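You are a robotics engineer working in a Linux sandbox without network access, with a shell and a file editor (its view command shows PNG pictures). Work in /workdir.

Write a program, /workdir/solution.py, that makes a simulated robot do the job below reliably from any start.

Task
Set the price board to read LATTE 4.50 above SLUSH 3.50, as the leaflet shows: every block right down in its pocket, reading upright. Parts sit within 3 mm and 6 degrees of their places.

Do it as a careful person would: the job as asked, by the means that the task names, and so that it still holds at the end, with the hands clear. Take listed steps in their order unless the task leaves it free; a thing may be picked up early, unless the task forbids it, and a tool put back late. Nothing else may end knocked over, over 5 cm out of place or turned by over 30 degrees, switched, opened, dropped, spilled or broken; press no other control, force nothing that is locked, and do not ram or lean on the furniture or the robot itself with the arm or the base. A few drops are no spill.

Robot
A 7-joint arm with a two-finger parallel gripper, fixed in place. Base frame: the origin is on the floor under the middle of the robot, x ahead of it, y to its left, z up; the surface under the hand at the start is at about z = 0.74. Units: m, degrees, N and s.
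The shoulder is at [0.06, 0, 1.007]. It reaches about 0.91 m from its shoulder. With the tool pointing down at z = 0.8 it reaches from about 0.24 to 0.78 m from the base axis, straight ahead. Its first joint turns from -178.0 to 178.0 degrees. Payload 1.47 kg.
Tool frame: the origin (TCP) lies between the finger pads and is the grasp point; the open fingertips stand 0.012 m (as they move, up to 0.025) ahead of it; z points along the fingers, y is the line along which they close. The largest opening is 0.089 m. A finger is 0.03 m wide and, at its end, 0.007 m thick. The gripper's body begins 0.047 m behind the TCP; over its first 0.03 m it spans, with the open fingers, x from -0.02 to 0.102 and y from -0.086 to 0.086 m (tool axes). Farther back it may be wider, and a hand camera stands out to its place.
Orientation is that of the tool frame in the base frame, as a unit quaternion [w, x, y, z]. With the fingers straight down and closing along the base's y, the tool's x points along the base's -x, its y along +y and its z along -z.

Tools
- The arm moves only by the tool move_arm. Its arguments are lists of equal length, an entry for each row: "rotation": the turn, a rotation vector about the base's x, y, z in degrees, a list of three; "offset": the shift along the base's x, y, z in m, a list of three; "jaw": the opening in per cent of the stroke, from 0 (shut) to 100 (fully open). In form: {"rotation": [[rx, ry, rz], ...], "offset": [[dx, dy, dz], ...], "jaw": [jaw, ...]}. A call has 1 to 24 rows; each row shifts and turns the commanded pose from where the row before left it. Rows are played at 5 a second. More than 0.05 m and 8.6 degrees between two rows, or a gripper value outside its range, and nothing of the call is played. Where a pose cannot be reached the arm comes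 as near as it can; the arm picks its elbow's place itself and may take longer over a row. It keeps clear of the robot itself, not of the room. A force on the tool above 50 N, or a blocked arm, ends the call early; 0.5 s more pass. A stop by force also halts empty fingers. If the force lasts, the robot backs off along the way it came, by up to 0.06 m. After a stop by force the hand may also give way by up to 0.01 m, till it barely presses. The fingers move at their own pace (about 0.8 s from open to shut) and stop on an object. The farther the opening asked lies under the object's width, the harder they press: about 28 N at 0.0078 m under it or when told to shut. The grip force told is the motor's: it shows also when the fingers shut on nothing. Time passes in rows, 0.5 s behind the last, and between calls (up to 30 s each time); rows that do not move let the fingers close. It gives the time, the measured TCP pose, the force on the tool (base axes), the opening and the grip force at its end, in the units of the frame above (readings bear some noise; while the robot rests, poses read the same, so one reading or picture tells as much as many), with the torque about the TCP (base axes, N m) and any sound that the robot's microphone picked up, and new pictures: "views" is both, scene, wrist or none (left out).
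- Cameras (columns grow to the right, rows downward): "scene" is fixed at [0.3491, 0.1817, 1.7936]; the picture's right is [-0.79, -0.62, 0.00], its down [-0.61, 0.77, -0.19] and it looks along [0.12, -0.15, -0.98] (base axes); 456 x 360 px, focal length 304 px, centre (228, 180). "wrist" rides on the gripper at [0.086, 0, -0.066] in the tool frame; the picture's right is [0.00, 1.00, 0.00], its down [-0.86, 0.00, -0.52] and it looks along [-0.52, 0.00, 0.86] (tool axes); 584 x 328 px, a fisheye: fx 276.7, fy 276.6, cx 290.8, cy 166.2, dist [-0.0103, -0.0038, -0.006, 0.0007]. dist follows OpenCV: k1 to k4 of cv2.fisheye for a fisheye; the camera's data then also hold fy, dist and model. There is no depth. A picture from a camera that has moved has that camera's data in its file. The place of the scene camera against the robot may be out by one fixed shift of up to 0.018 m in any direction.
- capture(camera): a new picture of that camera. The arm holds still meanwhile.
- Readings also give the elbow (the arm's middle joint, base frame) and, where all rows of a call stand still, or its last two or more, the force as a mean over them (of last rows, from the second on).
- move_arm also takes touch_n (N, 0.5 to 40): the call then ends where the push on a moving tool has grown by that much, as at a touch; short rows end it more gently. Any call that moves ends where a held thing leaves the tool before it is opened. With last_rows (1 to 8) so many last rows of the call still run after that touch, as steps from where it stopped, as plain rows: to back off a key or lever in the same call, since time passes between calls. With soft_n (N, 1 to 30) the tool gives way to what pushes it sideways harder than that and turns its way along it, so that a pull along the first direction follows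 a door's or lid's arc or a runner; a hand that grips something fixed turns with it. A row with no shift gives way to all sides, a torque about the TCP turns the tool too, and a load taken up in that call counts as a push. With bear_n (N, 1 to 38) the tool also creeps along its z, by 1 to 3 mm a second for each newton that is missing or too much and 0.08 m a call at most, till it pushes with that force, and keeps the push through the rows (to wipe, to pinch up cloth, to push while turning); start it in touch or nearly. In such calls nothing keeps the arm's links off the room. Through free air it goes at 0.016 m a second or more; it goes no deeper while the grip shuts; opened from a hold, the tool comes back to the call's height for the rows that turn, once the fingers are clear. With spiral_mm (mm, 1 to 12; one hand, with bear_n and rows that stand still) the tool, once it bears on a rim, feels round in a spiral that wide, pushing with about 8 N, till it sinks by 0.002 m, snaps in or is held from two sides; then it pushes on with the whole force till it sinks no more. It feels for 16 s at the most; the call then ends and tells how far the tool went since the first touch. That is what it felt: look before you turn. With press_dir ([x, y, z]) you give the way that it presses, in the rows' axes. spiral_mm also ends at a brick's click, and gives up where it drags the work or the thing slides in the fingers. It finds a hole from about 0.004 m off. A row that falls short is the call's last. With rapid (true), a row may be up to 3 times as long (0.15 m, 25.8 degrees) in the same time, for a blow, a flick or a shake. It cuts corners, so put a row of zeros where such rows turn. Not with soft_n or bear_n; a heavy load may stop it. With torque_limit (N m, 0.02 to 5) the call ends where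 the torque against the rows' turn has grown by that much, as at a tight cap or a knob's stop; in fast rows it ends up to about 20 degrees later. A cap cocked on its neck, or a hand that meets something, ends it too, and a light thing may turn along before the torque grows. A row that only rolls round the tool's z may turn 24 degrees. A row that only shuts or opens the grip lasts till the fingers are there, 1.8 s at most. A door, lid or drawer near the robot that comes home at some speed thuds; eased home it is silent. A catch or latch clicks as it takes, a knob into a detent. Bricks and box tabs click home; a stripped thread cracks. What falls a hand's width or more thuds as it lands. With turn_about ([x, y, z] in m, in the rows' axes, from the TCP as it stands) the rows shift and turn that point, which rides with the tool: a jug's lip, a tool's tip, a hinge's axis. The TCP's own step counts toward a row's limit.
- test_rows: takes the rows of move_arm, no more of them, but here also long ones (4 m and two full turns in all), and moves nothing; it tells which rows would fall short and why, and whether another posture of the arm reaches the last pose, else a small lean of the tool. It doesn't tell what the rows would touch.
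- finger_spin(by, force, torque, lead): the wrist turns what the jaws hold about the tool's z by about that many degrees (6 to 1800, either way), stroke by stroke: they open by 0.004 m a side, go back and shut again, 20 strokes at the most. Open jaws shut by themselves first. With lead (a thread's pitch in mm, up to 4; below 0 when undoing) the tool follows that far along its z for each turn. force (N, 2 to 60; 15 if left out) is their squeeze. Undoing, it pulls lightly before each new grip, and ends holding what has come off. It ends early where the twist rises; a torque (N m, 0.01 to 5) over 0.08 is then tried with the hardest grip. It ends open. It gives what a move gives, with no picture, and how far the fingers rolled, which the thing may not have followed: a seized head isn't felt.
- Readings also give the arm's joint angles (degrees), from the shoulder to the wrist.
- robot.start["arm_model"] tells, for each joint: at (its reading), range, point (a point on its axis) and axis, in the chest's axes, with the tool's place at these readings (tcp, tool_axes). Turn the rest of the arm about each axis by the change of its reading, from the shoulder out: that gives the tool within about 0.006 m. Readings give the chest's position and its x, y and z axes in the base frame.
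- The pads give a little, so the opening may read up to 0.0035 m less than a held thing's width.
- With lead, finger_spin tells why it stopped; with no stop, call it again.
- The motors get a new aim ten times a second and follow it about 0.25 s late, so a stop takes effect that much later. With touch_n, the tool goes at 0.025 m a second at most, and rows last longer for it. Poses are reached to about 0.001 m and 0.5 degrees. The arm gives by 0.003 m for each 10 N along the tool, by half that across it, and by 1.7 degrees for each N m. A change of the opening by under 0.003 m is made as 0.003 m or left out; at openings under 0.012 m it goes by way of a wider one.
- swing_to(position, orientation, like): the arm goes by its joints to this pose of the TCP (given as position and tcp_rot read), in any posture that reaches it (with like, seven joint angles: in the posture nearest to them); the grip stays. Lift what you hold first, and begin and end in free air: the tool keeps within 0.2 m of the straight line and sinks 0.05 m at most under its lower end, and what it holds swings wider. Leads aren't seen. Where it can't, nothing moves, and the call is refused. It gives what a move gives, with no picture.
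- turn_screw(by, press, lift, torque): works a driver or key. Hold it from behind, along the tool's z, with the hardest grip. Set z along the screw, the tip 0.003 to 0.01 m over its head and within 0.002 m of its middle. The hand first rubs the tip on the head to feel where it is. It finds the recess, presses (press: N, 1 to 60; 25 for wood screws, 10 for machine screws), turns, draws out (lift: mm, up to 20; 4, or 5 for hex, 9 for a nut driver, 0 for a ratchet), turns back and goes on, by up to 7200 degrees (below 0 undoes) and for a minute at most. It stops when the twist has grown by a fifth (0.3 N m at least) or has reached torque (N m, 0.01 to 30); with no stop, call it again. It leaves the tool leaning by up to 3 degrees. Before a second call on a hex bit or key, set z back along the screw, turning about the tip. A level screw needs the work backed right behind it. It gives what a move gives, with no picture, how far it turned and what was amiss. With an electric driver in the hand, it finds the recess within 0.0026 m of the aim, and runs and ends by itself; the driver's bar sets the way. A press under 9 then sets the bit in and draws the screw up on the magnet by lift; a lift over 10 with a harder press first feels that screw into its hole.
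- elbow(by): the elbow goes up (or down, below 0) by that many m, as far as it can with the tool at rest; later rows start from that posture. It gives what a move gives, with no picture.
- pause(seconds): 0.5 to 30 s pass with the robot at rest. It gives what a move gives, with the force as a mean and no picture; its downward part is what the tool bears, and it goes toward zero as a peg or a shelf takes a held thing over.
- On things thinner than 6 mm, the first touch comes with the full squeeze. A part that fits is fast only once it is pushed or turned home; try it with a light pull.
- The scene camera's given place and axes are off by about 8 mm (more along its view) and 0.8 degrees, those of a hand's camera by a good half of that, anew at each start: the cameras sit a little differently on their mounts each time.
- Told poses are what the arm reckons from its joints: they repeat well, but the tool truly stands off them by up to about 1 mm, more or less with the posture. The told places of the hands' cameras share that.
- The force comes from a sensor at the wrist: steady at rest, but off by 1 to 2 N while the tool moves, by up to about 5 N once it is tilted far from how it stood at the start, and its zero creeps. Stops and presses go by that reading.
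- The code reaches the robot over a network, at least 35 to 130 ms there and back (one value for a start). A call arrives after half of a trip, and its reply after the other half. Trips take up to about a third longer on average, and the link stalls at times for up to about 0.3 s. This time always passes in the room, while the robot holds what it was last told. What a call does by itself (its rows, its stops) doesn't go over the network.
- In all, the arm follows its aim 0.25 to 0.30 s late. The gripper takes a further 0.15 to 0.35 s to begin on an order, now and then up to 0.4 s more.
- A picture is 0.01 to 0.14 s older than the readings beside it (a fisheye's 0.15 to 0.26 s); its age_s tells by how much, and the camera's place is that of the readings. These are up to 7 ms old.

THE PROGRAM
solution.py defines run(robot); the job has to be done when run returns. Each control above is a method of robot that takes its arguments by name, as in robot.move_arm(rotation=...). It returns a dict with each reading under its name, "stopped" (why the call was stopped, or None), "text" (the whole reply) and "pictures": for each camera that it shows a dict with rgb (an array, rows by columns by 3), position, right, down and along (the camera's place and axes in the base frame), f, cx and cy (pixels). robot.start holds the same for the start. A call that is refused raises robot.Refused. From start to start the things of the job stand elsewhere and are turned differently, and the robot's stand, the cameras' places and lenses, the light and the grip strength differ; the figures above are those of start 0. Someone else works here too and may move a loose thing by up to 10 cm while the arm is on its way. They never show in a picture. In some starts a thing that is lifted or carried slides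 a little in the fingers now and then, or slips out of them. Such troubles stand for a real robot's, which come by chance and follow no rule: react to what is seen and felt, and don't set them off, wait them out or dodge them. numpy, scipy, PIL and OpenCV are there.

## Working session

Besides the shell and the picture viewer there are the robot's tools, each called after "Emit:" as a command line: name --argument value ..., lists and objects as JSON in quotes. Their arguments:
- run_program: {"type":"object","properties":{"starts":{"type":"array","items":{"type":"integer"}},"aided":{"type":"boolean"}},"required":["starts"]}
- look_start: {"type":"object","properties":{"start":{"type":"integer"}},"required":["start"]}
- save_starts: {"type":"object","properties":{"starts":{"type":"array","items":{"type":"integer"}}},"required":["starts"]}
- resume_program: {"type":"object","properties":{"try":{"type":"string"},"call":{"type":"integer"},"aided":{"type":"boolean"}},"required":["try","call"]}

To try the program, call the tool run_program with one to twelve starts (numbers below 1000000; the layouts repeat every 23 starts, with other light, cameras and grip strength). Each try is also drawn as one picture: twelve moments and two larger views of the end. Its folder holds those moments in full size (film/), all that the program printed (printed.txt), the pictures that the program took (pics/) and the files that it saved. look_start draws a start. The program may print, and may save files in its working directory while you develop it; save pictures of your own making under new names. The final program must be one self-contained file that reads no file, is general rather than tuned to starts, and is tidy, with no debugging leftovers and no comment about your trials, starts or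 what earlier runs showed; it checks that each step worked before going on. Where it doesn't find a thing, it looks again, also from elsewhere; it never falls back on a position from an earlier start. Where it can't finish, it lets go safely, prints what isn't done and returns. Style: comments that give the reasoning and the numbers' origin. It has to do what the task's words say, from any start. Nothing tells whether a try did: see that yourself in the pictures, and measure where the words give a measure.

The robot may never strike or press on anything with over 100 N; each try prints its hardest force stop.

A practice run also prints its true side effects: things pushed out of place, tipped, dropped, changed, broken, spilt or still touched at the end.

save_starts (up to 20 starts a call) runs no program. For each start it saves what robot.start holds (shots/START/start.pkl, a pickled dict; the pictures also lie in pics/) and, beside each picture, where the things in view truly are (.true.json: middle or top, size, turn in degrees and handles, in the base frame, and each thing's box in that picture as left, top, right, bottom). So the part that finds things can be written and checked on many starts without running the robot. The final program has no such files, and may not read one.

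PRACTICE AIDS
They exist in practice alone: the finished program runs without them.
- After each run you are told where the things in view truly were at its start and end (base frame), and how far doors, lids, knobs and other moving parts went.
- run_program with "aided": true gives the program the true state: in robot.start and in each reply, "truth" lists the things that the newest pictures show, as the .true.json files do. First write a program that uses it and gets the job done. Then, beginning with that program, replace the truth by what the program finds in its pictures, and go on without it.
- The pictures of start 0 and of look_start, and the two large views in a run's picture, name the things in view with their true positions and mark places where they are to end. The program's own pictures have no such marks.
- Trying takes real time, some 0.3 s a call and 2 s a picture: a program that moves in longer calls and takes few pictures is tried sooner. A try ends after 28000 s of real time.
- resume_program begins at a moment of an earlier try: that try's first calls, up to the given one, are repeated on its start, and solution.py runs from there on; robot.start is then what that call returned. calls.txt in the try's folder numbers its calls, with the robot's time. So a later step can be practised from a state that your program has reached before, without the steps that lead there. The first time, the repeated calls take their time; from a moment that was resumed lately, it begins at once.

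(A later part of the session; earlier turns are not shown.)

```bash
cd /workdir && sed -n 1,520p /tmp/final.py | cut -c1-170
```

```text
"""Sets the price board to read LATTE 4.50 above SLUSH 3.50.

The blocks are a push fit with about 1 mm of lead-in, which is finer than either the
hand camera's mounting or the arm's reckoning. So the camera is first calibrated on the
board, and each block is aimed from one picture that shows both the held block and its
pocket, in which those errors cancel. A block is pushed in, let go, pressed right down with
the fingertips and looked at. A block that has slipped or been moved is searched for, and
rolled face up if need be.

Lengths are in metres and angles in degrees, unless a name or comment says otherwise.
"""
from collections import Counter
from contextlib import suppress
from dataclasses import dataclass, replace
from functools import lru_cache
from itertools import product

import cv2
import numpy as np
from scipy.ndimage import binary_fill_holes, gaussian_filter1d
from scipy.optimize import least_squares
from scipy.spatial.transform import Rotation

MM = 0.001
UP = np.array([0.0, 0.0, 1.0])

# ------------------------------------------------------------------------- the things
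# Sizes were measured in top views made from hand-camera pictures, depths by touch.
# A thing's own frame lies in the middle of its top face: x along the reading
# direction, y towards the head of the letters, z up.
TABLE_GUESS = 0.74                                  # the task's figure; felt at the start
BLOCK = np.array([28, 38, 18]) * MM
BOARD = np.array([390, 160, 22]) * MM
POCKET = np.array([30, 40, 7]) * MM
COLUMNS = np.array([-164.4, -123.4, -82.3, -41.3, -0.3, 70.5, 123.5, 164.5]) * MM
ROWS = np.array([42, -26]) * MM
TEXT = "LATTE450" + "SLUSH350"                      # "$" and "." are printed on the board
POCKETS = np.array([(x, y, 0.0) for y in ROWS for x in COLUMNS])
DOLLARS = np.array([(41.5 * MM, y, 0.0) for y in ROWS])
STANDS_PROUD = BLOCK[2] - POCKET[2]                 # a seated block's top over the board's
LEAFLET_WIDTH, LEAFLET_DEPTH, LEAFLET_HEIGHT = 0.42, 0.195, 0.265
LEAFLET_LEAN = 0.50                                 # its face recedes so much per metre up


# The glyphs' outlines (then their holes) in 0.1 mm on the block's face, traced from
# averaged close-ups. Even these tell which way up they are: the S by its wider lower bowl,
# the H by its bar being 0.4 mm over the middle, the 0 by standing 0.3 mm left of it.
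GLYPHS = {
    "L": "-81,-115 92,-115 92,-77 -34,-77 -34,117 -81,117",
    "A": "-102,-101 -55,-101 -38,-49 37,-49 54,-99 95,-99 22,100 -26,100 / 28,-17 -29,-17 -1,70",
    "T": "-101,81 -25,81 -25,-115 23,-115 23,80 99,80 99,118 -101,118",
    "E": "-83,-105 89,-105 89,-71 -38,-71 -38,-14 74,-14 74,20 -37,20 -37,74 84,74 84,108 -83,108",
    "S": "-49,105 -72,89 -83,68 -85,44 -76,17 -47,-3 30,-23 44,-36 47,-50 42,-62 27,-73 -10,-76 -36,-69 "
         "-55,-46 -63,-45 -94,-50 -87,-72 -69,-93 -33,-108 21,-110 55,-100 77,-85 89,-64 91,-34 82,-9 "
         "55,11 -26,31 -40,43 -42,60 -29,77 6,80 28,73 45,52 75,56 84,61 79,79 61,98 36,109 -10,112",
    "U": "44,97 44,-37 28,-59 2,-69 -29,-63 -47,-39 -46,97 -56,102 -83,101 -86,89 -86,-35 -78,-62 -62,-83 "
         "-31,-97 14,-99 49,-89 74,-68 85,-36 86,92 82,103 52,103",
    "H": "-85,-98 -45,-98 -45,-13 42,-14 42,-98 83,-98 83,99 43,99 43,21 -44,21 -44,100 -85,100",
    "4": "-100,-36 -100,-76 14,-76 14,-128 64,-128 64,-76 98,-76 98,-37 64,-37 64,129 7,129 / 14,-36 "
         "-58,-36 14,74",
    "5": "-76,119 -85,-6 -76,-12 -41,-12 -11,4 16,2 35,-16 40,-45 32,-72 10,-87 -18,-86 -33,-75 -43,-59 "
         "-53,-56 -88,-59 -91,-69 -85,-87 -67,-110 -34,-125 8,-129 44,-120 69,-103 85,-78 93,-47 88,-8 "
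         "73,21 44,41 6,46 -34,34 -31,81 -29,89 -21,93 71,92 78,101 77,125 66,130 -72,131",
    "3": "-48,124 -68,112 -84,92 -92,68 -83,61 -45,58 -30,85 -12,91 8,90 22,81 29,63 26,41 10,27 -30,22 "
         "-32,-7 -27,-18 8,-20 26,-30 35,-45 33,-68 20,-84 -3,-90 -30,-83 -48,-53 -87,-57 -94,-62 -94,-73 "
         "-80,-102 -56,-121 -19,-131 30,-129 63,-114 78,-96 86,-75 88,-53 82,-28 69,-12 41,4 74,32 81,58 "
         "80,80 69,105 45,124 14,132 -25,131",
    "0": "-47,122 -74,95 -89,45 -91,-19 -83,-67 -64,-105 -37,-125 4,-131 41,-120 68,-91 83,-44 85,23 77,74 "
         "56,111 26,128 -9,131 / 13,90 25,78 32,58 35,15 34,-36 28,-65 19,-83 2,-90 -17,-87 -29,-76 "
         "-36,-57 -40,-21 -37,61 -25,85 -6,93",
}
SAME_UPSIDE_DOWN = "H0"                                  # to the eye

# --------------------------------------------------------------------------- geometry
def wrap(angle):
    return (angle + 180.0) % 360.0 - 180.0


def unit(v):
    return v / (np.linalg.norm(v, axis=-1, keepdims=True) + 1e-12)


def turn(axis, angle):
    return Rotation.from_euler(axis, angle, degrees=True).as_matrix()


@dataclass
class Pose:
    R: np.ndarray
    p: np.ndarray

    @staticmethod
    def level(p, yaw=0.0):
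        return Pose(turn("z", yaw), np.array(p, float))

    @staticmethod
    def from_vector(v):
        """From a shift and a rotation vector in radians."""
        return Pose(cv2.Rodrigues(np.array(v[3:], float))[0], np.array(v[:3], float))

    def vector(self):
        return np.r_[self.p, Rotation.from_matrix(self.R).as_rotvec()]

    def __matmul__(self, other):
        return Pose(self.R @ other.R, self.R @ other.p + self.p)

    def __call__(self, points):
        return np.asarray(points) @ self.R.T + self.p

    def inverse(self):
        return Pose(self.R.T, -self.R.T @ self.p)

    def shifted(self, by):
        return Pose(self.R, self.p + by)

    @property
    def yaw(self):
        return np.degrees(np.arctan2(self.R[1, 0], self.R[0, 0]))

    @property
    def tilt(self):
        return np.degrees(np.arccos(np.clip(abs(self.R[2, 2]), 0, 1)))


def is_near(a, b, distance, angle):
    off = (a.inverse() @ b).vector()
    return np.linalg.norm(off[:3]) < distance and np.degrees(np.linalg.norm(off[3:])) < angle


def grid(*axes):
    """All combinations of the given coordinates, as rows."""
    return np.stack(np.meshgrid(*axes, indexing="ij"), -1).reshape(-1, len(axes))


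def box_corners(size, margin=0.0):
    x, y = size[0] / 2 + margin, size[1] / 2 + margin
    return grid([-x, x], [-y, y], [-size[2], margin])


def box_distance(points, size):
    """From points in a box's own frame to the box; below 0 inside it."""
    beyond = abs(points + [0, 0, size[2] / 2]) - np.asarray(size) / 2
    return np.linalg.norm(np.maximum(beyond, 0), axis=-1) + np.minimum(beyond.max(-1), 0)


def box_surface(xs, ys, zs, step):
    """Points at most step apart on the faces of the box between those bounds."""
    points = grid(*(np.linspace(*ends, int(np.ceil(np.ptp(ends) / step)) + 1) for ends in (xs, ys, zs)))
    return points[((points == points.min(0)) | (points == points.max(0))).any(1)]


# --------------------------------------------------------------------------- the hand
STROKE = 0.089
FINGER_WIDTH, FINGER_THICKNESS = 0.030, 0.007


def tip_length(width):
    """How far the fingertips stand ahead of the TCP; they swing on links. Felt on the table."""
    return np.interp(width, [0, 0.028, 0.038, 0.045, 0.053, 0.07, 0.089],
                     [0.0243, 0.0249, 0.0241, 0.0234, 0.0223, 0.0185, 0.012])


def finger_outlines(width):
    """Convex solids in the tool frame that cover the fingers in a picture, with some margin."""
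    inner, tip = width / 2 - 2 * MM, tip_length(width)
    solids = []
    for side in (1, -1):
        pad = grid([-0.017, 0.017], [inner, inner + 0.0125], [tip + 2 * MM, tip - 0.04])
        knuckle = grid([-0.017, 0.018], [inner, inner + 0.018], [tip - 0.015, tip - 0.06])
        link = np.vstack([grid([-0.017, 0.021], [inner, inner + 0.024], [tip - 0.036]),
                          grid([-0.017, 0.021], [inner, 0.075], [-0.05])])
        solids += [part * [1, side, 1] for part in (pad, knuckle, link)]
    return solids


@lru_cache
def hand_points(width):
    """Points on the fingers (as pictures show them), camera, body and wrist (as the task tells)."""
    inner, tip, across = width / 2, tip_length(width), (-FINGER_WIDTH / 2, FINGER_WIDTH / 2)
    finger = np.vstack([box_surface(across, (inner, inner + FINGER_THICKNESS), (tip - 0.016, tip), 0.004),
                        box_surface(across, (inner, inner + 0.012), (tip - 0.04, tip - 0.016), 0.006),
                        box_surface((-0.02, 0.02), (inner, inner + 0.024), (tip - 0.05, tip - 0.038), 0.01),
                        box_surface((-0.02, 0.02), (inner, inner + 0.042), (-0.077, tip - 0.05), 0.015)])
    camera = box_surface((0.06, 0.102), (-0.03, 0.03), (-0.11, -0.047), 0.015)
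    body = box_surface((-0.04, 0.04), (-0.06, 0.06), (-0.14, -0.077), 0.015)
    wrist = box_surface((-0.05, 0.05), (-0.05, 0.05), (-0.3, -0.14), 0.035)
    return np.vstack([finger, finger * [1, -1, 1], camera, body, wrist])


# --------------------------------------------------------------------------- pictures
class View:
    """A hand-camera picture; mount is the true camera's pose in the told one's frame."""

    def __init__(self, picture, tool, width, mount):
        self.lens = picture
        axes = np.column_stack([picture[k] for k in ("right", "down", "along")])
        self.told = Pose(Rotation.from_matrix(axes).as_matrix(), np.array(picture["position"]))
        self.camera = self.told @ mount
        self.tool = tool
        self.rgb = np.asarray(picture["rgb"], np.float32) / 255
        # The lens blurs light, not pixel values: edges lie true only with gamma undone.
        light = self.rgb ** 2.2
        self.signals = np.dstack([light.mean(2), light[..., 2], light[..., 0] - 0.7 * light[..., 2]])
        rows, columns = self.rgb.shape[:2]
        u, v = np.meshgrid(np.arange(columns), np.arange(rows))
        # The fisheye's circle ends about 1.05 focal lengths from the centre.
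        self.in_lens = np.hypot(u - picture["cx"], v - picture["cy"]) < 1.02 * picture["f"]
        self.in_lens[[0, 1, -2, -1]] = False
        self.clear = self.in_lens & ~self.covered([tool(part) for part in finger_outlines(width)])

    def project(self, points):
        x, y, z = np.moveaxis((np.asarray(points) - self.camera.p) @ self.camera.R, -1, 0)
        r = np.hypot(x, y) + 1e-12
        theta = np.minimum(np.arctan2(r, z), 1.4)        # beyond that the polynomial folds back
        scale = theta * np.polyval([*self.lens["dist"][::-1], 1], theta ** 2) / r
        return np.stack([self.lens["f"] * x * scale + self.lens["cx"],
                         self.lens["fy"] * y * scale + self.lens["cy"]], -1)

    def covered(self, solids):
        """The pixels that convex solids, given by their corners, cover."""
        mask = np.zeros(self.rgb.shape[:2], np.uint8)
        for corners in solids:
            cv2.fillConvexPoly(mask, cv2.convexHull(np.round(self.project(corners)).astype(np.int32)), 1)
        return mask > 0

    def sample(self, image, points):
        return sample(image, self.project(points))

    def shows(self, points, mask=None):
        return self.sample((self.clear if mask is None else mask).astype(np.float32), points) > 0.99

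    def pixel_size(self, point):
        return np.linalg.norm(point - self.camera.p) / self.lens["f"]

    def is_steep(self, point):
        """Seen from less than 33 degrees above the table, a block can't be read."""
        return unit(self.camera.p - point)[2] > 0.55

    def warmth(self):
        """Red against blue, which shadows leave alone: 0 for the table, 0.3 and more for wood."""
        red, _, blue = np.moveaxis(cv2.GaussianBlur(self.rgb, (0, 0), 0.8), -1, 0)
        warmth = (red - blue) / (red + blue + 0.04)
        return warmth - np.percentile(warmth[self.clear], 20)

    def block_wood(self):
        """The pixels that show blocks, lit or shaded.

        In logarithms of colour ratios, the table, the board and its print lie along one line
        of slope 0.8, and a block's wood 0.12 to 0.25 above it. Red ink leaves holes.
        """
        red, green, blue = np.moveaxis(np.log(cv2.GaussianBlur(self.rgb, (0, 0), 1.2) + 0.05), -1, 0)
        above = (green - blue) - 0.8 * (red - green)
        return binary_fill_holes(above > np.median(above[self.clear]) + 0.08)


def disc(diameter):
    return cv2.getStructuringElement(cv2.MORPH_ELLIPSE, (diameter, diameter))


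def sample(image, pixels):
    """The image at pixel positions of any shape; 0 outside."""
    flat = pixels.reshape(-1, 2).astype(np.float32)
    width = 1024                                         # remap takes only short rows
    padded = np.vstack([flat, np.zeros((-len(flat) % width or width, 2), np.float32)])
    values = cv2.remap(image, padded.reshape(-1, width, 2), None, cv2.INTER_LINEAR)
    return values.reshape(len(padded), -1)[:len(flat)].reshape(pixels.shape[:-1] + image.shape[2:])


class TopView:
    """A square grid of points on a level plane, row by x and column by y."""

    def __init__(self, middle, half_size, step):
        self.step = step
        ticks = np.arange(-half_size, half_size, step)
        self.points = (grid(ticks, ticks, [0.0]) + middle).reshape(len(ticks), len(ticks), 3)

    def merge(self, views, images):
        """The mean of the views, in which only what lies in this plane stays sharp; and where any has it."""
        weights = [view.shows(self.points) / np.linalg.norm(self.points - view.camera.p, axis=2) ** 2
                   for view in views]
        total = sum(weight * view.sample(image, self.points) for weight, view, image in zip(weights, views, images))
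        return (total / (sum(weights) + 1e-9)).astype(np.float32), sum(weights) > 0

    def blots(self, mask):
        """The middle, extents and area of each connected patch of a mask on this grid."""
        _, _, stats, middles = cv2.connectedComponentsWithStats(mask.astype(np.uint8))
        return [(self.points[0, 0] + np.array([row, column, 0]) * self.step,
                 stat[2:4] * self.step, stat[4] * self.step ** 2)
                for stat, (column, row) in zip(stats[1:], middles[1:])]

    def best_match(self, image, pattern, radius, yaws):
        """The level pose at which pattern(x, y), a weight in the thing's frame, collects most."""
        ticks = np.arange(-round(radius / self.step), round(radius / self.step) + 1) * self.step
        around = grid(ticks, ticks, [0.0]).reshape(len(ticks), len(ticks), 3)
        best = (-np.inf, None)
        for yaw in yaws:
            local = around @ turn("z", yaw)
            kernel = pattern(local[..., 0], local[..., 1]).astype(np.float32)
            scores = cv2.filter2D(image, -1, kernel, borderType=cv2.BORDER_CONSTANT)
            if scores.max() > best[0]:
                at = np.unravel_index(scores.argmax(), scores.shape)
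                best = (scores.max(), Pose.level(self.points[at], yaw))
        return best


# ----------------------------------------------------------------------- edge fitting
GREY, BLUE, YELLOW = range(3)                            # the planes of View.signals


@dataclass
class Edges:
    """Points on a thing's edges, in its own frame. The signal rises towards across."""
    points: np.ndarray
    along: np.ndarray
    across: np.ndarray
    signal: np.ndarray

    @staticmethod
    def line(start, end, across, signal, count):
        start, end = np.array(start, float), np.array(end, float)
        # The ends are left out: the blur rounds corners.
        points = start + np.outer((np.arange(count) + 1) / (count + 1), end - start)
        return Edges(points, np.tile(unit(end - start), (count, 1)),
                     np.tile(np.array(across, float), (count, 1)), np.full(count, signal))

    @staticmethod
    def joined(parts):
        return Edges(*(np.concatenate([getattr(part, name) for part in parts])
                       for name in ("points", "along", "across", "signal")))

    def shifted(self, by):
        return Edges(self.points + by, self.along, self.across, self.signal)

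    def subset(self, keep):
        return Edges(self.points[keep], self.along[keep], self.across[keep], self.signal[keep])


def sides(size):
    """Ends and outward direction of the four sides of a rectangle about the origin."""
    half = np.array([size[0] / 2, size[1] / 2, 0.0])
    for out in np.array([(1, 0, 0), (-1, 0, 0), (0, 1, 0), (0, -1, 0)], float):
        along = np.cross(UP, out)
        yield (out - along) * half, (out + along) * half, out


def find_edges(view, pose, edges, reach):
    """Looks up to reach pixels across each edge point for the steepest rise.

    Gives the pixels found, the directions searched in, and a weight from 0 to 1.
    """
    pixels = view.project(pose(edges.points))
    along = unit(view.project(pose(edges.points + 0.1 * MM * edges.along)) - pixels)
    normal = along[:, ::-1] * [-1, 1]
    rising = view.project(pose(edges.points + 0.1 * MM * edges.across)) - pixels
    normal *= np.sign((normal * rising).sum(1))[:, None]
    step, rim = 0.25, 8                                  # pixels; samples to spare at each end
    steps = np.arange(-round(reach / step) - rim, round(reach / step) + rim + 1) * step
    spots = (pixels[:, None, None] + steps[None, :, None, None] * normal[:, None, None]
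             + np.arange(-1.5, 2)[None, None, :, None] * along[:, None, None])
    each = np.arange(len(pixels))
    values = sample(view.signals, spots).mean(2)
    slope = gaussian_filter1d(values[each, :, edges.signal], 3, axis=1, order=1) / step
    at = slope[:, rim:-rim].argmax(1) + rim
    before, peak, after = (slope[each, at + k] for k in (-1, 0, 1))
    offset = steps[at] + step * np.clip((after - before) / (4 * peak - 2 * before - 2 * after + 1e-9), -1, 1)
    # Noise gives a slope of up to 4 % of the brightness per pixel, a good edge 20 % and more.
    contrast = peak / (values[each, at, GREY] + 0.003)
    weight = np.clip((contrast - 0.04) / 0.16, 0, 1) * (peak > before) * (peak > after)
    return pixels + offset[:, None] * normal, normal, weight


@dataclass
class Fit:
    pose: Pose
    edges: Edges
    matched: np.ndarray         # for each edge point: found within a pixel of the fitted pose
    misfit: float               # about 0.1 for a good fit, 1 for a wrong one

    @property
    def share(self):
        return self.matched.mean() if len(self.matched) else 0.0


def freedom(shift, rise, tilt, yaw):
    """How far a pose is expected to be off: sideways, in height, in tilt and in yaw."""
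    return np.array([shift, shift, rise, *np.radians([tilt, tilt, yaw])])


def fit_edges(view, guess, edges_at, expected, reaches):
    """Moves the guess till the model edges_at(pose) lies on the picture's edges.

    Besides the pose, each signal gets a shift of all its edges: bright areas bleed into
    dark ones by a fraction of a pixel, which would otherwise pass for a change of distance.
    """
    noise, bleed = 0.4, 0.3                              # pixels
    stiffness = np.r_[expected, [bleed] * 3] ** -2.0
    change, misfit = np.zeros(9), np.inf
    for reach in reaches:
        edges = edges_at(guess @ Pose.from_vector(change[:6]))
        matched = np.zeros(len(edges.points), bool)
        if len(edges.points) < 8:
            break
        found, normal, weight = find_edges(view, guess @ Pose.from_vector(change[:6]), edges, reach)

        def misses(at):
            pixels = view.project((guess @ Pose.from_vector(at[:6]))(edges.points))
            return ((pixels - found) * normal).sum(1) + at[6 + edges.signal]

        miss = misses(change)
        slopes = np.column_stack([(misses(change + 1e-5 * e) - miss) / 1e-5 for e in np.eye(9)])
        move = np.zeros(9)
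        for scale in (reach / 2, reach / 4, max(reach / 6, noise), max(reach / 8, noise)):
            w = weight / (1 + ((miss + slopes @ move) / scale) ** 2) / noise ** 2
            information = slopes.T @ (w[:, None] * slopes) + np.diag(stiffness)
            move = -np.linalg.solve(information, slopes.T @ (w * miss) + stiffness * change)
        change += move
        miss = abs(miss + slopes @ move)
        matched, misfit = (weight > 0) & (miss < 1.0), np.mean(weight * np.log1p((miss / noise) ** 2))
    return Fit(guess @ Pose.from_vector(change[:6]), edges, matched, misfit)


# -------------------------------------------------------------- the board and leaflet
def pocket_pose(board, index, rise=STANDS_PROUD):
    """Where the top face of a block in that pocket lies."""
    return board @ Pose.level(POCKETS[index] + rise * UP)


def fit_board(view, guess, expected, reaches, filled=(), hiding=()):
    """Fits the outline, empty pockets' rims and seated blocks' glyphs; hiding are other blocks."""
    outline = [Edges.line(a, b, out, BLUE, round(np.linalg.norm(a - b) / 0.005)) for a, b, out in sides(BOARD)]
    rims = [Edges.line(a + at, b + at, out, GREY, 7)
            for index, at in enumerate(POCKETS) if index not in filled for a, b, out in sides(POCKET)]
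    model = Edges.joined(outline + rims)
    glyphs = [ALPHABET[TEXT[index]].edges.shifted(POCKETS[index] + STANDS_PROUD * UP) for index in filled]

    def edges_at(pose):
        clear = view.clear & ~view.covered([block.corners(2 * MM) for block in hiding])
        seated = view.covered([pocket_pose(pose, index)(box_corners([*BLOCK[:2], STANDS_PROUD], 2 * MM))
                               for index in filled])
        # Seen from outside, the outline is a dull crease rather than an edge against the table.
        inside = ((pose.inverse()(view.camera.p) - model.points) * model.across).sum(1) < -2 * MM
        usable = ((model.signal == GREY) | inside) & view.shows(pose(model.points), ~seated)
        edges = Edges.joined([model.subset(usable), *glyphs])
        # At a glancing angle a pixel spans too much of the board.
        steep = unit(pose.inverse()(view.camera.p) - edges.points)[:, 2] > 0.45
        return edges.subset(steep & view.shows(pose(edges.points), clear))

    return fit_edges(view, guess, edges_at, expected, reaches)


def track_board(view, guess, expected, filled=(), hiding=()):
    """The board's pose if it is within about 15 mm of the guess, else None."""
    for shift in sorted(grid([0, 1, -1], [0, 1, -1], [0]) * 8 * MM, key=np.linalg.norm):
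        fit = fit_board(view, guess.shifted(shift), expected, (8, 6, 4, 2, 2), filled, hiding)
        # A true fit matches 90 % of the edges and more, one that is off along one axis about half.
        if fit.share > 0.75 and fit.matched.sum() >= 25:
            return fit.pose
    return None


def search_board(views, table):
    """The board's rough pose: a wood-coloured rectangle of its size, with "$" right of the middle."""
    top = TopView([0.5, 0.0, table + BOARD[2]], 0.7, 4 * MM)
    warmth, seen = top.merge(views, [view.warmth() for view in views])
    wood = (np.clip((warmth - 0.24) / 0.08, -1, 1) * seen).astype(np.float32)

    def pattern(x, y):
        beyond = np.maximum(abs(x) - BOARD[0] / 2, abs(y) - BOARD[1] / 2)
        inside, around = beyond < 0, (beyond >= 0) & (beyond < 0.025)
        return inside / inside.sum() - around / around.sum()

    score, pose = top.best_match(wood, pattern, 0.25, np.arange(0, 180, 3))
    if score < 1.2:                                      # the board gives about 1.8, all else under 1
        return None
    _, pose = top.best_match(wood, pattern, 0.25, pose.yaw + np.arange(-2, 2.1, 0.5))

    def whiteness(board):
        spots = board(DOLLARS[:, None] + grid([-0.005, 0, 0.005], [-0.008, 0, 0.008], [0.0]))
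        shown = [view.sample(view.rgb[..., 2], spots)[view.shows(spots)] for view in views]
        return np.concatenate(shown + [np.zeros(1)]).mean()

    return max((pose, pose @ Pose.level([0, 0, 0], 180)), key=whiteness)


def search_leaflet(views, board, table):
    """The middle of the leaflet's foot, x along it and y pointing behind it; or None.

    Off the board, it is the one straight step of that length from the table's colour to paper.
    """
    top = TopView([0.5, 0.0, table], 0.7, 4 * MM)
    # Paper is warmer than the table by 0.08 or more; the print on it is to make no further step.
    warmth, seen = top.merge(views, [np.clip(view.warmth(), 0, 0.08) for view in views])
    seen &= (abs(board.inverse()(top.points)[..., :2]) > BOARD[:2] / 2 + 0.03).any(-1)
    seen &= top.points[..., 0] < 0.93                    # the hand gets no farther; the table's edge is such a step
    step = (np.roll(warmth, -2, 0) - np.roll(warmth, 2, 0)) / 0.08
    step *= cv2.erode(seen.astype(np.uint8), np.ones((7, 7)))

    def pattern(x, y):
        line = np.maximum(0, 1 - abs(y) / 0.006)
        foot, past = line * (abs(x) < LEAFLET_WIDTH / 2), line * (abs(abs(x) - LEAFLET_WIDTH / 2 - 0.02) < 0.02)
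        return (foot - past) / foot.sum()

    score, pose = top.best_match(step, pattern, 0.26, np.arange(-130, -49, 1.0))
    return pose if score > 0.35 else None                # the foot gives 0.5 to 0.8, all else about 0.2


def calibrate(views, boards, board_top):
    """The camera's mount, from the board's pose as fitted in several views.

    Seen from different sides, the board stays level, at its felt height and in one place
    only if the mount is right. Gives the mount, the board and each view's misfit.
    """
    in_camera = [view.camera.inverse() @ board for view, board in zip(views, boards)]
    arm_error = freedom(0.6 * MM, 0.5 * MM, 0.12, 0.1)
    mount_error = np.r_[[6 * MM] * 3, np.radians([0.6] * 3)]

    def unpack(x):
        return Pose.from_vector(x[:6]), Pose.level([x[6], x[7], board_top], np.degrees(x[8]))

    def errors(x):
```

```bash
cd /workdir && sed -n 520,1080p /tmp/final.py | cut -c1-170
```

```text
    def errors(x):
        mount, board = unpack(x)
        each = [(board.inverse() @ view.told @ mount @ seen).vector() / arm_error
                for view, seen in zip(views, in_camera)]
        return np.concatenate(each + [x[:6] / mount_error])

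    start = np.r_[np.zeros(6), boards[-1].p[:2], np.radians(boards[-1].yaw)]
    result = least_squares(errors, start, loss="soft_l1", f_scale=2.0, x_scale=1e-3)
    return (*unpack(result.x), abs(result.fun[:-6]).reshape(-1, 6).max(1))


# ------------------------------------------------------------------------- the blocks
ROUNDING = 1.5 * MM                                      # of a block's edges, by how their outlines shift
FACE = BLOCK[:2] - 2 * ROUNDING - 0.3 * MM               # the top's flat part, as pictures show it
PRINT_AREA = np.array([24, 32]) * MM                     # holds every glyph, clear of those edges
PRINT_POINTS = grid(*(np.arange(-size / 2, size / 2, 0.5 * MM) for size in PRINT_AREA), [0.0])


class Glyph:
    """One character: its ink as a picture, and its outline as edge points."""
    STEP, HALF = 0.25 * MM, 120                          # the ink picture's pixel and half size

    def __init__(self, outlines):
        loops = [np.array([[*map(int, point.split(",")), 0] for point in loop.split()]) * 0.1 * MM
                 for loop in outlines.split("/")]
        ink = np.zeros((2 * self.HALF + 1,) * 2, np.uint8)
        cv2.fillPoly(ink, [np.round(self.pixels(loop) * 16).astype(np.int32) for loop in loops], 1, shift=4)
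        self.ink = ink.astype(np.float32)
        self.middle = (np.argwhere(ink).mean(0)[::-1] - self.HALF) * self.STEP
        lines = []
        for loop in loops:
            for start, end in zip(loop, np.roll(loop, -1, 0)):
                out = np.cross(UP, unit(end - start))
                if sample(self.ink, self.pixels((start + end) / 2 + 0.6 * MM * out)) > 0.5:
                    out = -out
                count = max(1, round(np.linalg.norm(end - start) / (2.5 * MM)) - 1)
                lines.append(Edges.line(start, end, out, GREY, count))
        self.edges = Edges.joined(lines)

    def pixels(self, points):
        return points[..., :2] / self.STEP + self.HALF

    def ink_at(self, points, blur):
        return sample(cv2.GaussianBlur(self.ink, (0, 0), blur / self.STEP), self.pixels(points))


ALPHABET = {char: Glyph(outlines) for char, outlines in GLYPHS.items()}


UNREAD = "?"


@dataclass(eq=False)
class Block:
    """A block in the frame of its uppermost face. If the glyph is on a side, x points out of it."""
    char: str                   # UNREAD unless the glyph is on top
    pose: Pose
    size: tuple = tuple(BLOCK)
    distance: float = 0.0       # from the camera that saw it
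    flat: bool = False          # face up on the table

    def corners(self, margin=0.0):
        return self.pose(box_corners(self.size, margin))

    def points(self):
        x, y, z = self.size
        return self.pose(box_surface((-x / 2, x / 2), (-y / 2, y / 2), (-z, 0), 0.01))

    def rolled(self):
        """The same block, with the side that x points out of as its top."""
        x, y, z = self.size
        return Block(UNREAD, self.pose @ Pose(turn("y", 90), np.array([x / 2, 0, -z / 2])), (z, y, x))


class FirstGuess:
    """Every glyph at every 5 degrees about its ink's middle, to compare with a top view."""
    HALF = 24                                            # 1 mm pixels

    def __init__(self):
        ticks = np.arange(-self.HALF, self.HALF + 1) * MM
        around = grid(ticks, ticks, [0.0])
        self.names, inks, areas = [], [], []
        yaws = np.arange(0, 360, 5)
        for char, glyph in ALPHABET.items():
            local = np.stack([around @ turn("z", yaw) for yaw in yaws]) + [*glyph.middle, 0]
            self.names += [(char, yaw) for yaw in yaws]
            inks.append(glyph.ink_at(local, 1.3 * MM))
            areas.append((abs(local[..., :2]) < PRINT_AREA / 2).all(-1))
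        self.areas = np.concatenate(areas).astype(np.float32)
        self.counts = self.areas.sum(1)
        inks = np.concatenate(inks) * self.areas
        self.inks = unit((inks - (inks.sum(1) / self.counts)[:, None]) * self.areas).astype(np.float32)

    def readings(self, patch):
        """The likeliest (char, yaw) pairs for a patch about a blot of ink."""
        patch = patch.ravel()
        variance = self.areas @ patch ** 2 - (self.areas @ patch) ** 2 / self.counts
        scores = -(self.inks @ patch) / np.sqrt(np.maximum(variance, 1e-9))
        chosen = []
        for k in np.argsort(-scores)[:40]:
            char, yaw = self.names[k]
            is_new = all(char != c or abs(wrap(yaw - y)) > 30 for c, y in chosen)
            if is_new and scores[k] > max(0.55, scores.max() - 0.15) and len(chosen) < 4:
                chosen.append((char, yaw))
        return chosen


FIRST_GUESS = FirstGuess()


def likeness(view, char, pose):
    """How well the face at that pose agrees with the glyph, apart from uneven light."""
    green = view.sample(view.rgb[..., 1], pose(PRINT_POINTS)) ** 2.2
    x, y = PRINT_POINTS[:, :2].T / PRINT_AREA[:, None]
    light = np.column_stack([np.ones_like(x), x, y, x * x, y * y])
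    ink = ALPHABET[char].ink_at(PRINT_POINTS, 1.2 * view.pixel_size(pose.p))

    def left_over(model):
        return np.linalg.norm(green - model @ np.linalg.lstsq(model, green, rcond=None)[0])

    unexplained = left_over(np.column_stack([light, light[:, :3] * ink[:, None]])) / (left_over(light) + 1e-9)
    return np.sqrt(max(0.0, 1 - unexplained ** 2))


def fit_block(view, char, guess, expected, reaches, mask=None, aloft=False):
    """Fits the glyph's outline and those edges of the face that stand against the background.

    Aloft, the block's lower edges are free of shadow and are fitted too.
    """
    rim = Edges.joined([Edges.line(a, b, -out, YELLOW, 8) for a, b, out in sides(FACE)])

    def edges_at(pose):
        sight = unit(rim.points - pose.inverse()(view.camera.p))
        facing = (sight * rim.across).sum(1)
        # An outline runs where the line of sight grazes the rounding.
        out = unit(np.cross(sight, rim.along))
        upper = Edges(rim.points + ROUNDING * (out - UP), rim.along, -out, rim.signal)
        lower = upper.shifted((2 * ROUNDING - BLOCK[2]) * UP)
        edges = Edges.joined([ALPHABET[char].edges, upper.subset(facing < 0), lower.subset((facing > 0.2) & aloft)])
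        return edges.subset(view.shows(pose(edges.points), mask))

    return fit_edges(view, guess, edges_at, expected, reaches)


def both_ways(char, pose):
    return [(char, pose), (char, pose @ Pose.level([0, 0, 0], 180))]


def read_block(view, readings, expected, mask=None):
    """The best of several (char, rough pose) readings of one face, or None if none is good."""
    fitted = []
    for char, guess in readings:
        reach = np.clip(2.5 * MM / view.pixel_size(guess.p), 2.0, 5.0)
        fit = fit_block(view, char, guess, expected, (reach, reach, 2, 1.5), mask)
        score = likeness(view, char, fit.pose)
        if score > 0.9:
            # Only the misfit takes in where the glyph stands between the face's edges.
            block = Block(char, fit.pose, distance=np.linalg.norm(fit.pose.p - view.camera.p))
            fitted.append((score - 0.3 * fit.misfit, block))
    return max(fitted, key=lambda entry: entry[0], default=(0, None))[1]


def find_blocks(view, middle, half_size, expected, wanted=lambda point: True, mask=None):
    """Reads the faces that lie about level with middle, within half_size of it."""
    top = TopView(middle, half_size, MM)
    pixels = view.project(top.points)
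    green = sample(view.rgb[..., 1], pixels)
    mask = view.clear if mask is None else mask
    # Red and black ink are both dark in green; closing the strokes over gives the bare wood.
    bare = cv2.morphologyEx(green, cv2.MORPH_CLOSE, disc(9))
    wooden = cv2.dilate(sample(view.warmth(), pixels), np.ones((7, 7))) > 0.2
    ink = (green < 0.75 * bare) & wooden & (sample(mask.astype(np.float32), pixels) > 0.99)
    blocks, size = [], 2 * FIRST_GUESS.HALF + 1
    for point, extents, area in top.blots(ink):
        is_glyph = 50 < area / MM ** 2 < 500 and 0.01 < extents.min() and extents.max() < 0.04
        if not (is_glyph and view.is_steep(point) and wanted(point)):
            continue
        row, column, _ = (point - top.points[0, 0]) / MM
        readings = [(char, Pose.level(point, yaw) @ Pose.level([*-ALPHABET[char].middle, 0]))
                    for char, yaw in FIRST_GUESS.readings(cv2.getRectSubPix(green, (size, size), (column, row)))]
        block = read_block(view, readings, expected, mask)
        if block and view.shows(block.pose(box_corners([*PRINT_AREA, 0])), mask).all():
            blocks.append(block)
    return blocks


# ---------------------------------------------------------------------- fallen blocks
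ANYHOW = freedom(6 * MM, 8 * MM, 12, 5)
TICKS = np.linspace(-0.4, 0.4, 5)
# Spots on the six faces of a block, about its middle, and the area of each as an outward vector.
SPOTS = np.vstack([np.roll(grid([0.5, -0.5], TICKS, TICKS), axis, 1) for axis in range(3)])
SPOT_AREAS = np.trunc(2 * SPOTS) * BLOCK.prod() / BLOCK / len(TICKS) ** 2


def read_from_views(views, near, is_new):
    """The face-up block near that point, where the lines of sight to its glyph cross; or None."""
    seen = [(view, block) for view in views
            for block in find_blocks(view, near, 0.06, ANYHOW, lambda point: np.linalg.norm(point - near) < 0.035)
            if is_new(view, block)]
    if not seen:
        return None
    _, best = max(seen, key=lambda entry: likeness(entry[0], entry[1].char, entry[1].pose))
    rays = [(block.pose.p, unit(block.pose.p - view.camera.p)) for view, block in seen
            if block.char == best.char and np.linalg.norm(block.pose.p - best.pose.p) < 0.015]
    if len(rays) < 2:
        return None
    across = [np.eye(3) - 0.98 * np.outer(ray, ray) for _, ray in rays]      # little weight along a ray
    middle = np.linalg.solve(sum(across), sum(weight @ p for weight, (p, _) in zip(across, rays)))
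    return replace(best, pose=Pose(best.pose.R, middle))


def fit_outline(views, woods, near):
    """The pose of a block's middle at which it covers most wood and least else; None if no wood is there.

    Each of woods is +1 on wood and -1 off it. Attitudes are drawn at random, and the best
    are varied less and less.
    """
    def blurred(by):
        return [cv2.GaussianBlur(wood, (0, 0), by / view.pixel_size(near)) for view, wood in zip(views, woods)]

    places = near + grid(*[np.arange(-0.03, 0.031, 2 * MM)] * 3)
    votes = np.mean([view.sample(wood, places) for view, wood in zip(views, blurred(6 * MM))], 0)
    if votes.max() < 0.25:
        return None
    woods, random = blurred(2 * MM), np.random.default_rng(0)
    turns, middles = Rotation.from_quat(random.normal(size=(1500, 4))), np.tile(places[votes.argmax()], (1500, 1))
    for spread in np.geomspace(1, 0.05, 16):
        into_base = turns.as_matrix().transpose(0, 2, 1)
        spots, areas = (SPOTS * (BLOCK - ROUNDING)) @ into_base + middles[:, None], SPOT_AREAS @ into_base
        covered = sum(np.maximum((unit(view.camera.p - spots) * areas).sum(-1), 0) * view.sample(wood, spots)
                      for view, wood in zip(views, woods))
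        best = np.repeat(np.argsort(-covered.sum(1))[:40], 10)
        change = random.normal(size=(len(best), 6)) * spread
        change[::10] = 0
        turns = Rotation.from_rotvec(15 * change[:, :3], degrees=True) * turns[best]
        middles = middles[best] + 3 * MM * change[:, 3:]
    return Pose(turns[0].as_matrix(), middles[0])


def facing(view, face):
    return unit(view.camera.p - face.p) @ face.R[:, 2]


def inkiness(views, face):
    """Above 0 for a face with a glyph, below 0 for a bare one, and 0 if it doesn't show."""
    view = max(views, key=lambda view: facing(view, face))
    if facing(view, face) < 0.25:
        return 0.0
    green = view.sample(view.rgb[..., 1], face(0.9 * PRINT_POINTS))
    return (green < 0.75 * np.percentile(green, 80)).mean() - 0.1            # a glyph inks a quarter or more


def block_at(views, box):
    """The block that fills a box: which face is on top, which bears the glyph, and what it reads."""
    faces = [box @ Pose(turn("y", angle), np.zeros(3)) @ Pose.level(BLOCK[2] / 2 * UP) for angle in (0, 180)]
    face = max(faces, key=lambda face: inkiness(views, face))
    axes = max((box.R @ R for R in Rotation.create_group("O").as_matrix()),
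               key=lambda R: 100 * R[2, 2] + R[:, 0] @ face.R[:, 2])
    if axes[:, 2] @ face.R[:, 2] > 0.5:
        readings = [reading for char in ALPHABET for reading in both_ways(char, face)]
        block = read_block(max(views, key=lambda view: facing(view, face)), readings, freedom(1 * MM, 1 * MM, 4, 4))
        if block:
            return block
    size = np.round(abs(axes.T @ box.R)) @ BLOCK
    return Block(UNREAD, Pose(axes, box.p + size[2] / 2 * axes[:, 2]), tuple(size))


# ---------------------------------------------------------------------------- the arm
SHOULDER = np.array([0.06, 0.0, 1.007])
ROW_SHIFT, ROW_TURN, ROWS_PER_CALL = 0.04, 7.5, 24       # a little under move_arm's limits
MOST_TWIST = 150                                         # the last joint ends at 175
SQUEEZE = 0.016                                          # twice what the full grip of 28 N needs


class Trouble(Exception):
    """A step didn't work; the job goes on from what a new look shows."""


def hand_pose(p, heading, lean=0.0, roll=0.0):
    """Fingers down and the camera's side towards heading; lean tips the fingers that way."""
    return Pose(turn("ZYX", [heading, -lean, 180 + roll]), np.array(p, float))


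def bearing(p):
    return np.degrees(np.arctan2(p[1] - SHOULDER[1], p[0] - SHOULDER[0]))


def radius(p):
    return np.linalg.norm((p - SHOULDER)[:2])


def polar(distance, angle, height):
    return np.r_[SHOULDER[:2], height] + turn("z", angle)[:, 0] * distance


def twist(tool):
    """The heading against the arm's own direction: about what the last joint has to turn."""
    return wrap(tool.yaw - bearing(tool.p))


def angles(tool):
    """Heading, lean and roll. The heading is unwrapped as the last joint has it."""
    _, pitch, roll = Rotation.from_matrix(tool.R).as_euler("ZYX", degrees=True)
    return np.array([bearing(tool.p) + twist(tool), -pitch, wrap(roll - 180)])


def reach_to_spare(tool):
    """By the arm's model: 0.649 from shoulder to wrist, which is 0.247 back and 0.076 aside."""
    wrist = tool([0, 0, -0.247]) - SHOULDER
    along = wrist @ tool.R[:, 2]
    return 0.649 - np.hypot(along, np.linalg.norm(np.cross(wrist, tool.R[:, 2])) - 0.076)


def can_reach(tool):
    return reach_to_spare(tool) > 6 * MM and radius(tool.p) > 0.22 and abs(twist(tool)) < MOST_TWIST


def path(stops, step=ROW_SHIFT):
    """Poses a row apart on straight lines through the stops, without the first."""
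    poses = []
    for start, end in zip(stops, stops[1:]):
        first, last = np.r_[start.p, angles(start)], np.r_[end.p, angles(end)]
        change = np.linalg.norm((last - first).reshape(2, 3), axis=1)
        count = int(max(change[0] / step, change[1] / ROW_TURN)) + 1
        poses += [hand_pose(at[:3], *at[3:]) for at in np.linspace(first, last, count + 1)[1:]]
    return poses


class Arm:
    """The robot's calls in terms of poses. Each move starts from the measured pose."""

    def __init__(self, robot):
        self.robot = robot
        self.mount = Pose.level([0, 0, 0])
        self.opening = STROKE
        self.held = None                                 # a Block, with its pose in the tool
        self.note(robot.start)

    def call(self, control, **arguments):
        try:
            reply = control(**arguments)
        except self.robot.Refused as refusal:
            raise Trouble(f"refused: {refusal}") from refusal
        self.note(reply)
        if self.held and self.width < self.opening + SQUEEZE / 2:
            self.held = None
            raise Trouble("the block slipped out of the fingers")
        if self.stopped and "left the tool" in self.stopped:
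            raise Trouble("the block gave way in the fingers")
        return reply

    def note(self, reply):
        w, x, y, z = reply["tcp_rot"]
        self.tool = Pose(Rotation.from_quat([x, y, z, w]).as_matrix(), np.array(reply["position"]))
        self.width, self.force, self.stopped = reply["width"], np.array(reply["force"]), reply["stopped"]
        # Long ways leave the elbow to one side or the wrist bent over, with joints near their ends.
        self.is_wound = abs(reply["joint angles"][2]) > 60 or abs(reply["joint angles"][4]) > 90

    def play(self, poses, still=0, **options):
        """Plays a row for each pose, then still ones; ends at the first call that is stopped."""
        rows = [(Rotation.from_matrix(b.R @ a.R.T).as_rotvec(degrees=True).tolist(), (b.p - a.p).tolist())
                for a, b in zip([self.tool] + poses, poses)] + [([0, 0, 0], [0, 0, 0])] * still
        for k in range(0, len(rows), ROWS_PER_CALL):
            rotation, offset = map(list, zip(*rows[k:k + ROWS_PER_CALL]))
            reply = self.call(self.robot.move_arm, rotation=rotation, offset=offset,
                              jaw=[100 * self.opening / STROKE] * len(offset), **options)
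            if self.stopped:
                break
        return reply

    def go(self, *stops, within=2.5 * MM):
        """Through free air. A move ends about 0.5 mm off; another one halves that."""
        for way in (stops, stops[-1:], stops[-1:]):
            self.play(path([self.tool, *way]), still=2)
            if self.stopped:
                raise Trouble(self.stopped)
            miss = (stops[-1].inverse() @ self.tool).vector()
            if np.linalg.norm(miss[:2]) < within and abs(miss[2]) < 2 * MM and max(abs(miss[3:])) < 0.03:
                return
        if np.linalg.norm(miss[:3]) > 4 * MM or max(abs(miss[3:])) > 0.05:
            raise Trouble("a pose is out of reach")

    def feel(self, target, beyond=None, force=4.0):
        """To target and then gently on to beyond; tells whether it touched on the way.

        The sensor is up to 2 N off while the hand moves.
        """
        self.play(path([self.tool, target]) + (path([target, beyond], 2 * MM) if beyond else []), touch_n=force)
        return bool(self.stopped)

    def push(self, force):
        """Straight down, and eases off again.

        The arm gives by about 0.6 mm for each newton, and not in line: aimed straight
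        down it would also shove the board outwards with half that force.
        """
        inwards = -turn("z", bearing(self.tool.p))[:, 0]
        return self.feel(self.tool.shifted(0.039 * unit(0.2 * inwards - UP)), force=force)

    def grip(self, opening):
        self.opening = opening
        self.play([], still=1)

    def release(self):
        """By 6 mm a side, which fits between the rows of the board."""
        self.held = None
        self.grip(min(self.width + 0.012, STROKE))

    def unwind(self):
        """Into the posture that leaves every joint most room. The swing is made high over the table."""
        rest = hand_pose([0.45, 0.05, 1.0], 0)
        self.play([Pose(self.tool.R, p) for p in np.linspace(self.tool.p, rest.p, ROWS_PER_CALL)])
        x, y, z, w = Rotation.from_matrix(rest.R).as_quat()
        self.call(self.robot.swing_to, position=rest.p.tolist(), orientation=[w, x, y, z],
                  like=[0, 0, 0, 100, 0, 80, 0])

    def look(self):
        """The hand creeps for a second after a move, and a picture is 0.2 s older than its pose."""
        picture = self.play([], still=1, views="wrist")["pictures"]["wrist"]
        return View(picture, self.tool, self.width, self.mount)


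# ------------------------------------------------------------------ what stands where
LYING = freedom(3 * MM, 1 * MM, 0.2, 4)                  # a block flat on the table


def lies_as_read(view, block):
    """One that lies higher or aslant is told by a free fit, which is good to 1 % and 5 degrees."""
    free = fit_block(view, block.char, block.pose, freedom(0.02, 0.02, 12, 5), (3, 2, 2, 1.5)).pose
    return np.linalg.norm(free.p - view.camera.p) > 0.97 * block.distance and free.tilt < 12


class Scene:
    def __init__(self):
        self.table = TABLE_GUESS
        self.board = self.leaflet = None
        self.loose = []                                  # blocks that aren't in their pockets
        self.filled = set()                              # pockets whose blocks are home
        self.failed = []                                 # tool poses at which a grasp came to nothing

    def blocks(self):
        return self.loose + [self.seated(index) for index in self.filled]

    def seated(self, index):
        return Block(TEXT[index], pocket_pose(self.board, index))

    def leaflet_distance(self, points):
        if self.leaflet is None:
            return np.inf
        x, y, z = self.leaflet.inverse()(points).T
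        beyond = np.max([abs(x) - LEAFLET_WIDTH / 2, (LEAFLET_LEAN * z - y) / np.hypot(1, LEAFLET_LEAN),
                         y - LEAFLET_DEPTH, z - LEAFLET_HEIGHT], 0)
        return beyond.min() - 8 * MM                     # its place is known less well than the rest

    def clearance(self, points, but=None):
        """The least distance from points to all that is known, but for one loose block."""
        least = min(points[:, 2].min() - self.table, self.leaflet_distance(points))
        low = points[points[:, 2] < self.table + 0.1]
        boxes = [(self.board, BOARD)] + [(block.pose, block.size) for block in self.blocks() if block is not but]
        for pose, size in boxes:
            near = low[(abs(low[:, :2] - pose.p[:2]) < max(size) / 2 + 0.04).all(1)]
            if len(near):
                least = min(least, box_distance(pose.inverse()(near), size).min())
        return least

    def room(self, poses, points, but=None):
        """The least clearance of points that ride with the tool through poses."""
        return self.clearance(np.vstack([pose(points) for pose in poses]), but)

    def over_board(self, point, margin=0.0):
        return (abs(self.board.inverse()(point))[:2] < BOARD[:2] / 2 + margin).all()

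    def free_pockets(self, char):
        """The empty pockets for a character, save those that a fallen block is in the way of."""
        fallen = [block.pose.p for block in self.loose if block.pose.p[2] > self.board.p[2] + 3 * MM]
        return [index for index, wanted in enumerate(TEXT) if wanted == char and index not in self.filled
                and all(np.linalg.norm(p - pocket_pose(self.board, index).p) > 0.08 for p in fallen)]

    def lacking(self):
        return Counter(char for index, char in enumerate(TEXT) if index not in self.filled)

    def is_any_missing(self):
        """Whether a block is neither home nor known to lie somewhere."""
        known = Counter(block.char for block in self.loose)
        return sum((self.lacking() - known).values()) > known[UNREAD]

    def is_new(self, view, block):
        """Unless one of its kind is known on that line of sight; a picture tells distance poorly."""
        sight = unit(block.pose.p - view.camera.p)
        return all(np.linalg.norm(np.cross(old.pose.p - view.camera.p, sight)) > 0.01
                   for old in self.blocks() if old.char == block.char)

    def forget(self, block):
        self.loose = [other for other in self.loose if other is not block]

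    def update_blocks(self, view, middle, half_size):
        """Takes in the blocks that lie flat on the table, and forgets those in whose place it is bare."""
        warmth = view.warmth()
        for old in self.loose:
            face = old.pose(grid([-0.008, 0, 0.008], [-0.008, 0, 0.008], [0.0]))
            if view.shows(face).all() and view.sample(warmth, face).max() < 0.12:
                self.forget(old)
        mask = view.clear & ~view.covered([block.corners() for block in self.blocks() if not block.flat])
        for block in find_blocks(view, np.r_[middle[:2], self.table + BLOCK[2]], half_size, LYING,
                                 lambda point: not self.over_board(point, 0.008), mask):
            if not lies_as_read(view, block):
                continue
            apart = {old: np.linalg.norm(old.pose.p - block.pose.p) for old in self.loose}
            # What was seen from much nearer stands, unless the block has moved since.
            if not any(gap < 5 * MM and block.distance > 1.2 * old.distance for old, gap in apart.items()):
                self.loose = [old for old, gap in apart.items() if gap > 0.015] + [replace(block, flat=True)]

    def unknown_wood(self, view):
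        """+1 where a picture shows a block's wood, -1 where it doesn't, 0 on known blocks and fingers."""
        known = view.covered([block.corners(2 * MM) for block in self.blocks()])
        return (np.where(view.block_wood(), 1, -1) * (view.clear & ~known)).astype(np.float32)

    def strays(self, view):
        """Points at which a picture shows a block, in any attitude, that isn't known yet."""
        top = TopView([*view.camera.p[:2], self.table + 0.025], 0.3, 2 * MM)
        wood = (view.sample(self.unknown_wood(view), top.points) > 0.3).astype(np.uint8)
        blots = top.blots(cv2.morphologyEx(wood, cv2.MORPH_OPEN, disc(5)))
        points = [point for point, _, area in blots if 150 < area / MM ** 2 < 4000]
        # A block on top of seated ones hardly shows past them, but its glyph can be read.
        on_top = find_blocks(view, self.board.p + (STANDS_PROUD + BLOCK[2]) * UP, 0.22, ANYHOW, self.over_board)
        points = [block.pose.p for block in on_top if self.is_new(view, block)] + points
        return [point for point in points
                if view.is_steep(point) and self.leaflet_distance(point) > 0 and 0.25 < radius(point) < 0.88]

    def identify(self, views, near):
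        """The block that several pictures show near that point, however it lies; or None."""
        block = read_from_views(views, near, self.is_new)
        if block is None:
            box = fit_outline(views, [self.unknown_wood(view) for view in views], near)
            block = box and block_at(views, box)
        if block is None:
            return None
        # An outline leaves the tilt open by 10 degrees; one that leans on something has over 25.
        middle = block.pose(-block.size[2] / 2 * UP)
        if block.pose.tilt > 18 or middle[2] - block.size[2] / 2 > self.table + 5 * MM:
            return block
        level = Pose.level([*middle[:2], self.table + block.size[2]], block.pose.yaw)
        return replace(block, pose=level, flat=block.char != UNREAD)


# --------------------------------------------------------------------------- planning
OVERLAP = 9.5 * MM              # of pad and block; the fingertips end 1.5 mm over the board
HOVER = 0.045                   # over a grasp: clear of seated blocks, and all in the picture
ROLLING_LEAN = -30              # the camera just clears the table, as does the wrist 90 degrees on
LEAST_ROOM, GOOD_ROOM = 1.5 * MM, 5 * MM


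@dataclass(frozen=True)
class Grasp:
    """How the fingers take a block."""
    quarter: int = 0            # quarter turns from the block's x to the hand's heading
    lean: float = 0             # gives reach, and lifts the camera clear of the leaflet
    shift: float = 0            # along the pads, away from a neighbour
    skew: float = 0             # off the block's axes; the closing fingers turn it straight
    gap: float = 7 * MM         # between each open pad and the block
    overlap: float = OVERLAP    # less of it where the block lies between seated ones
```

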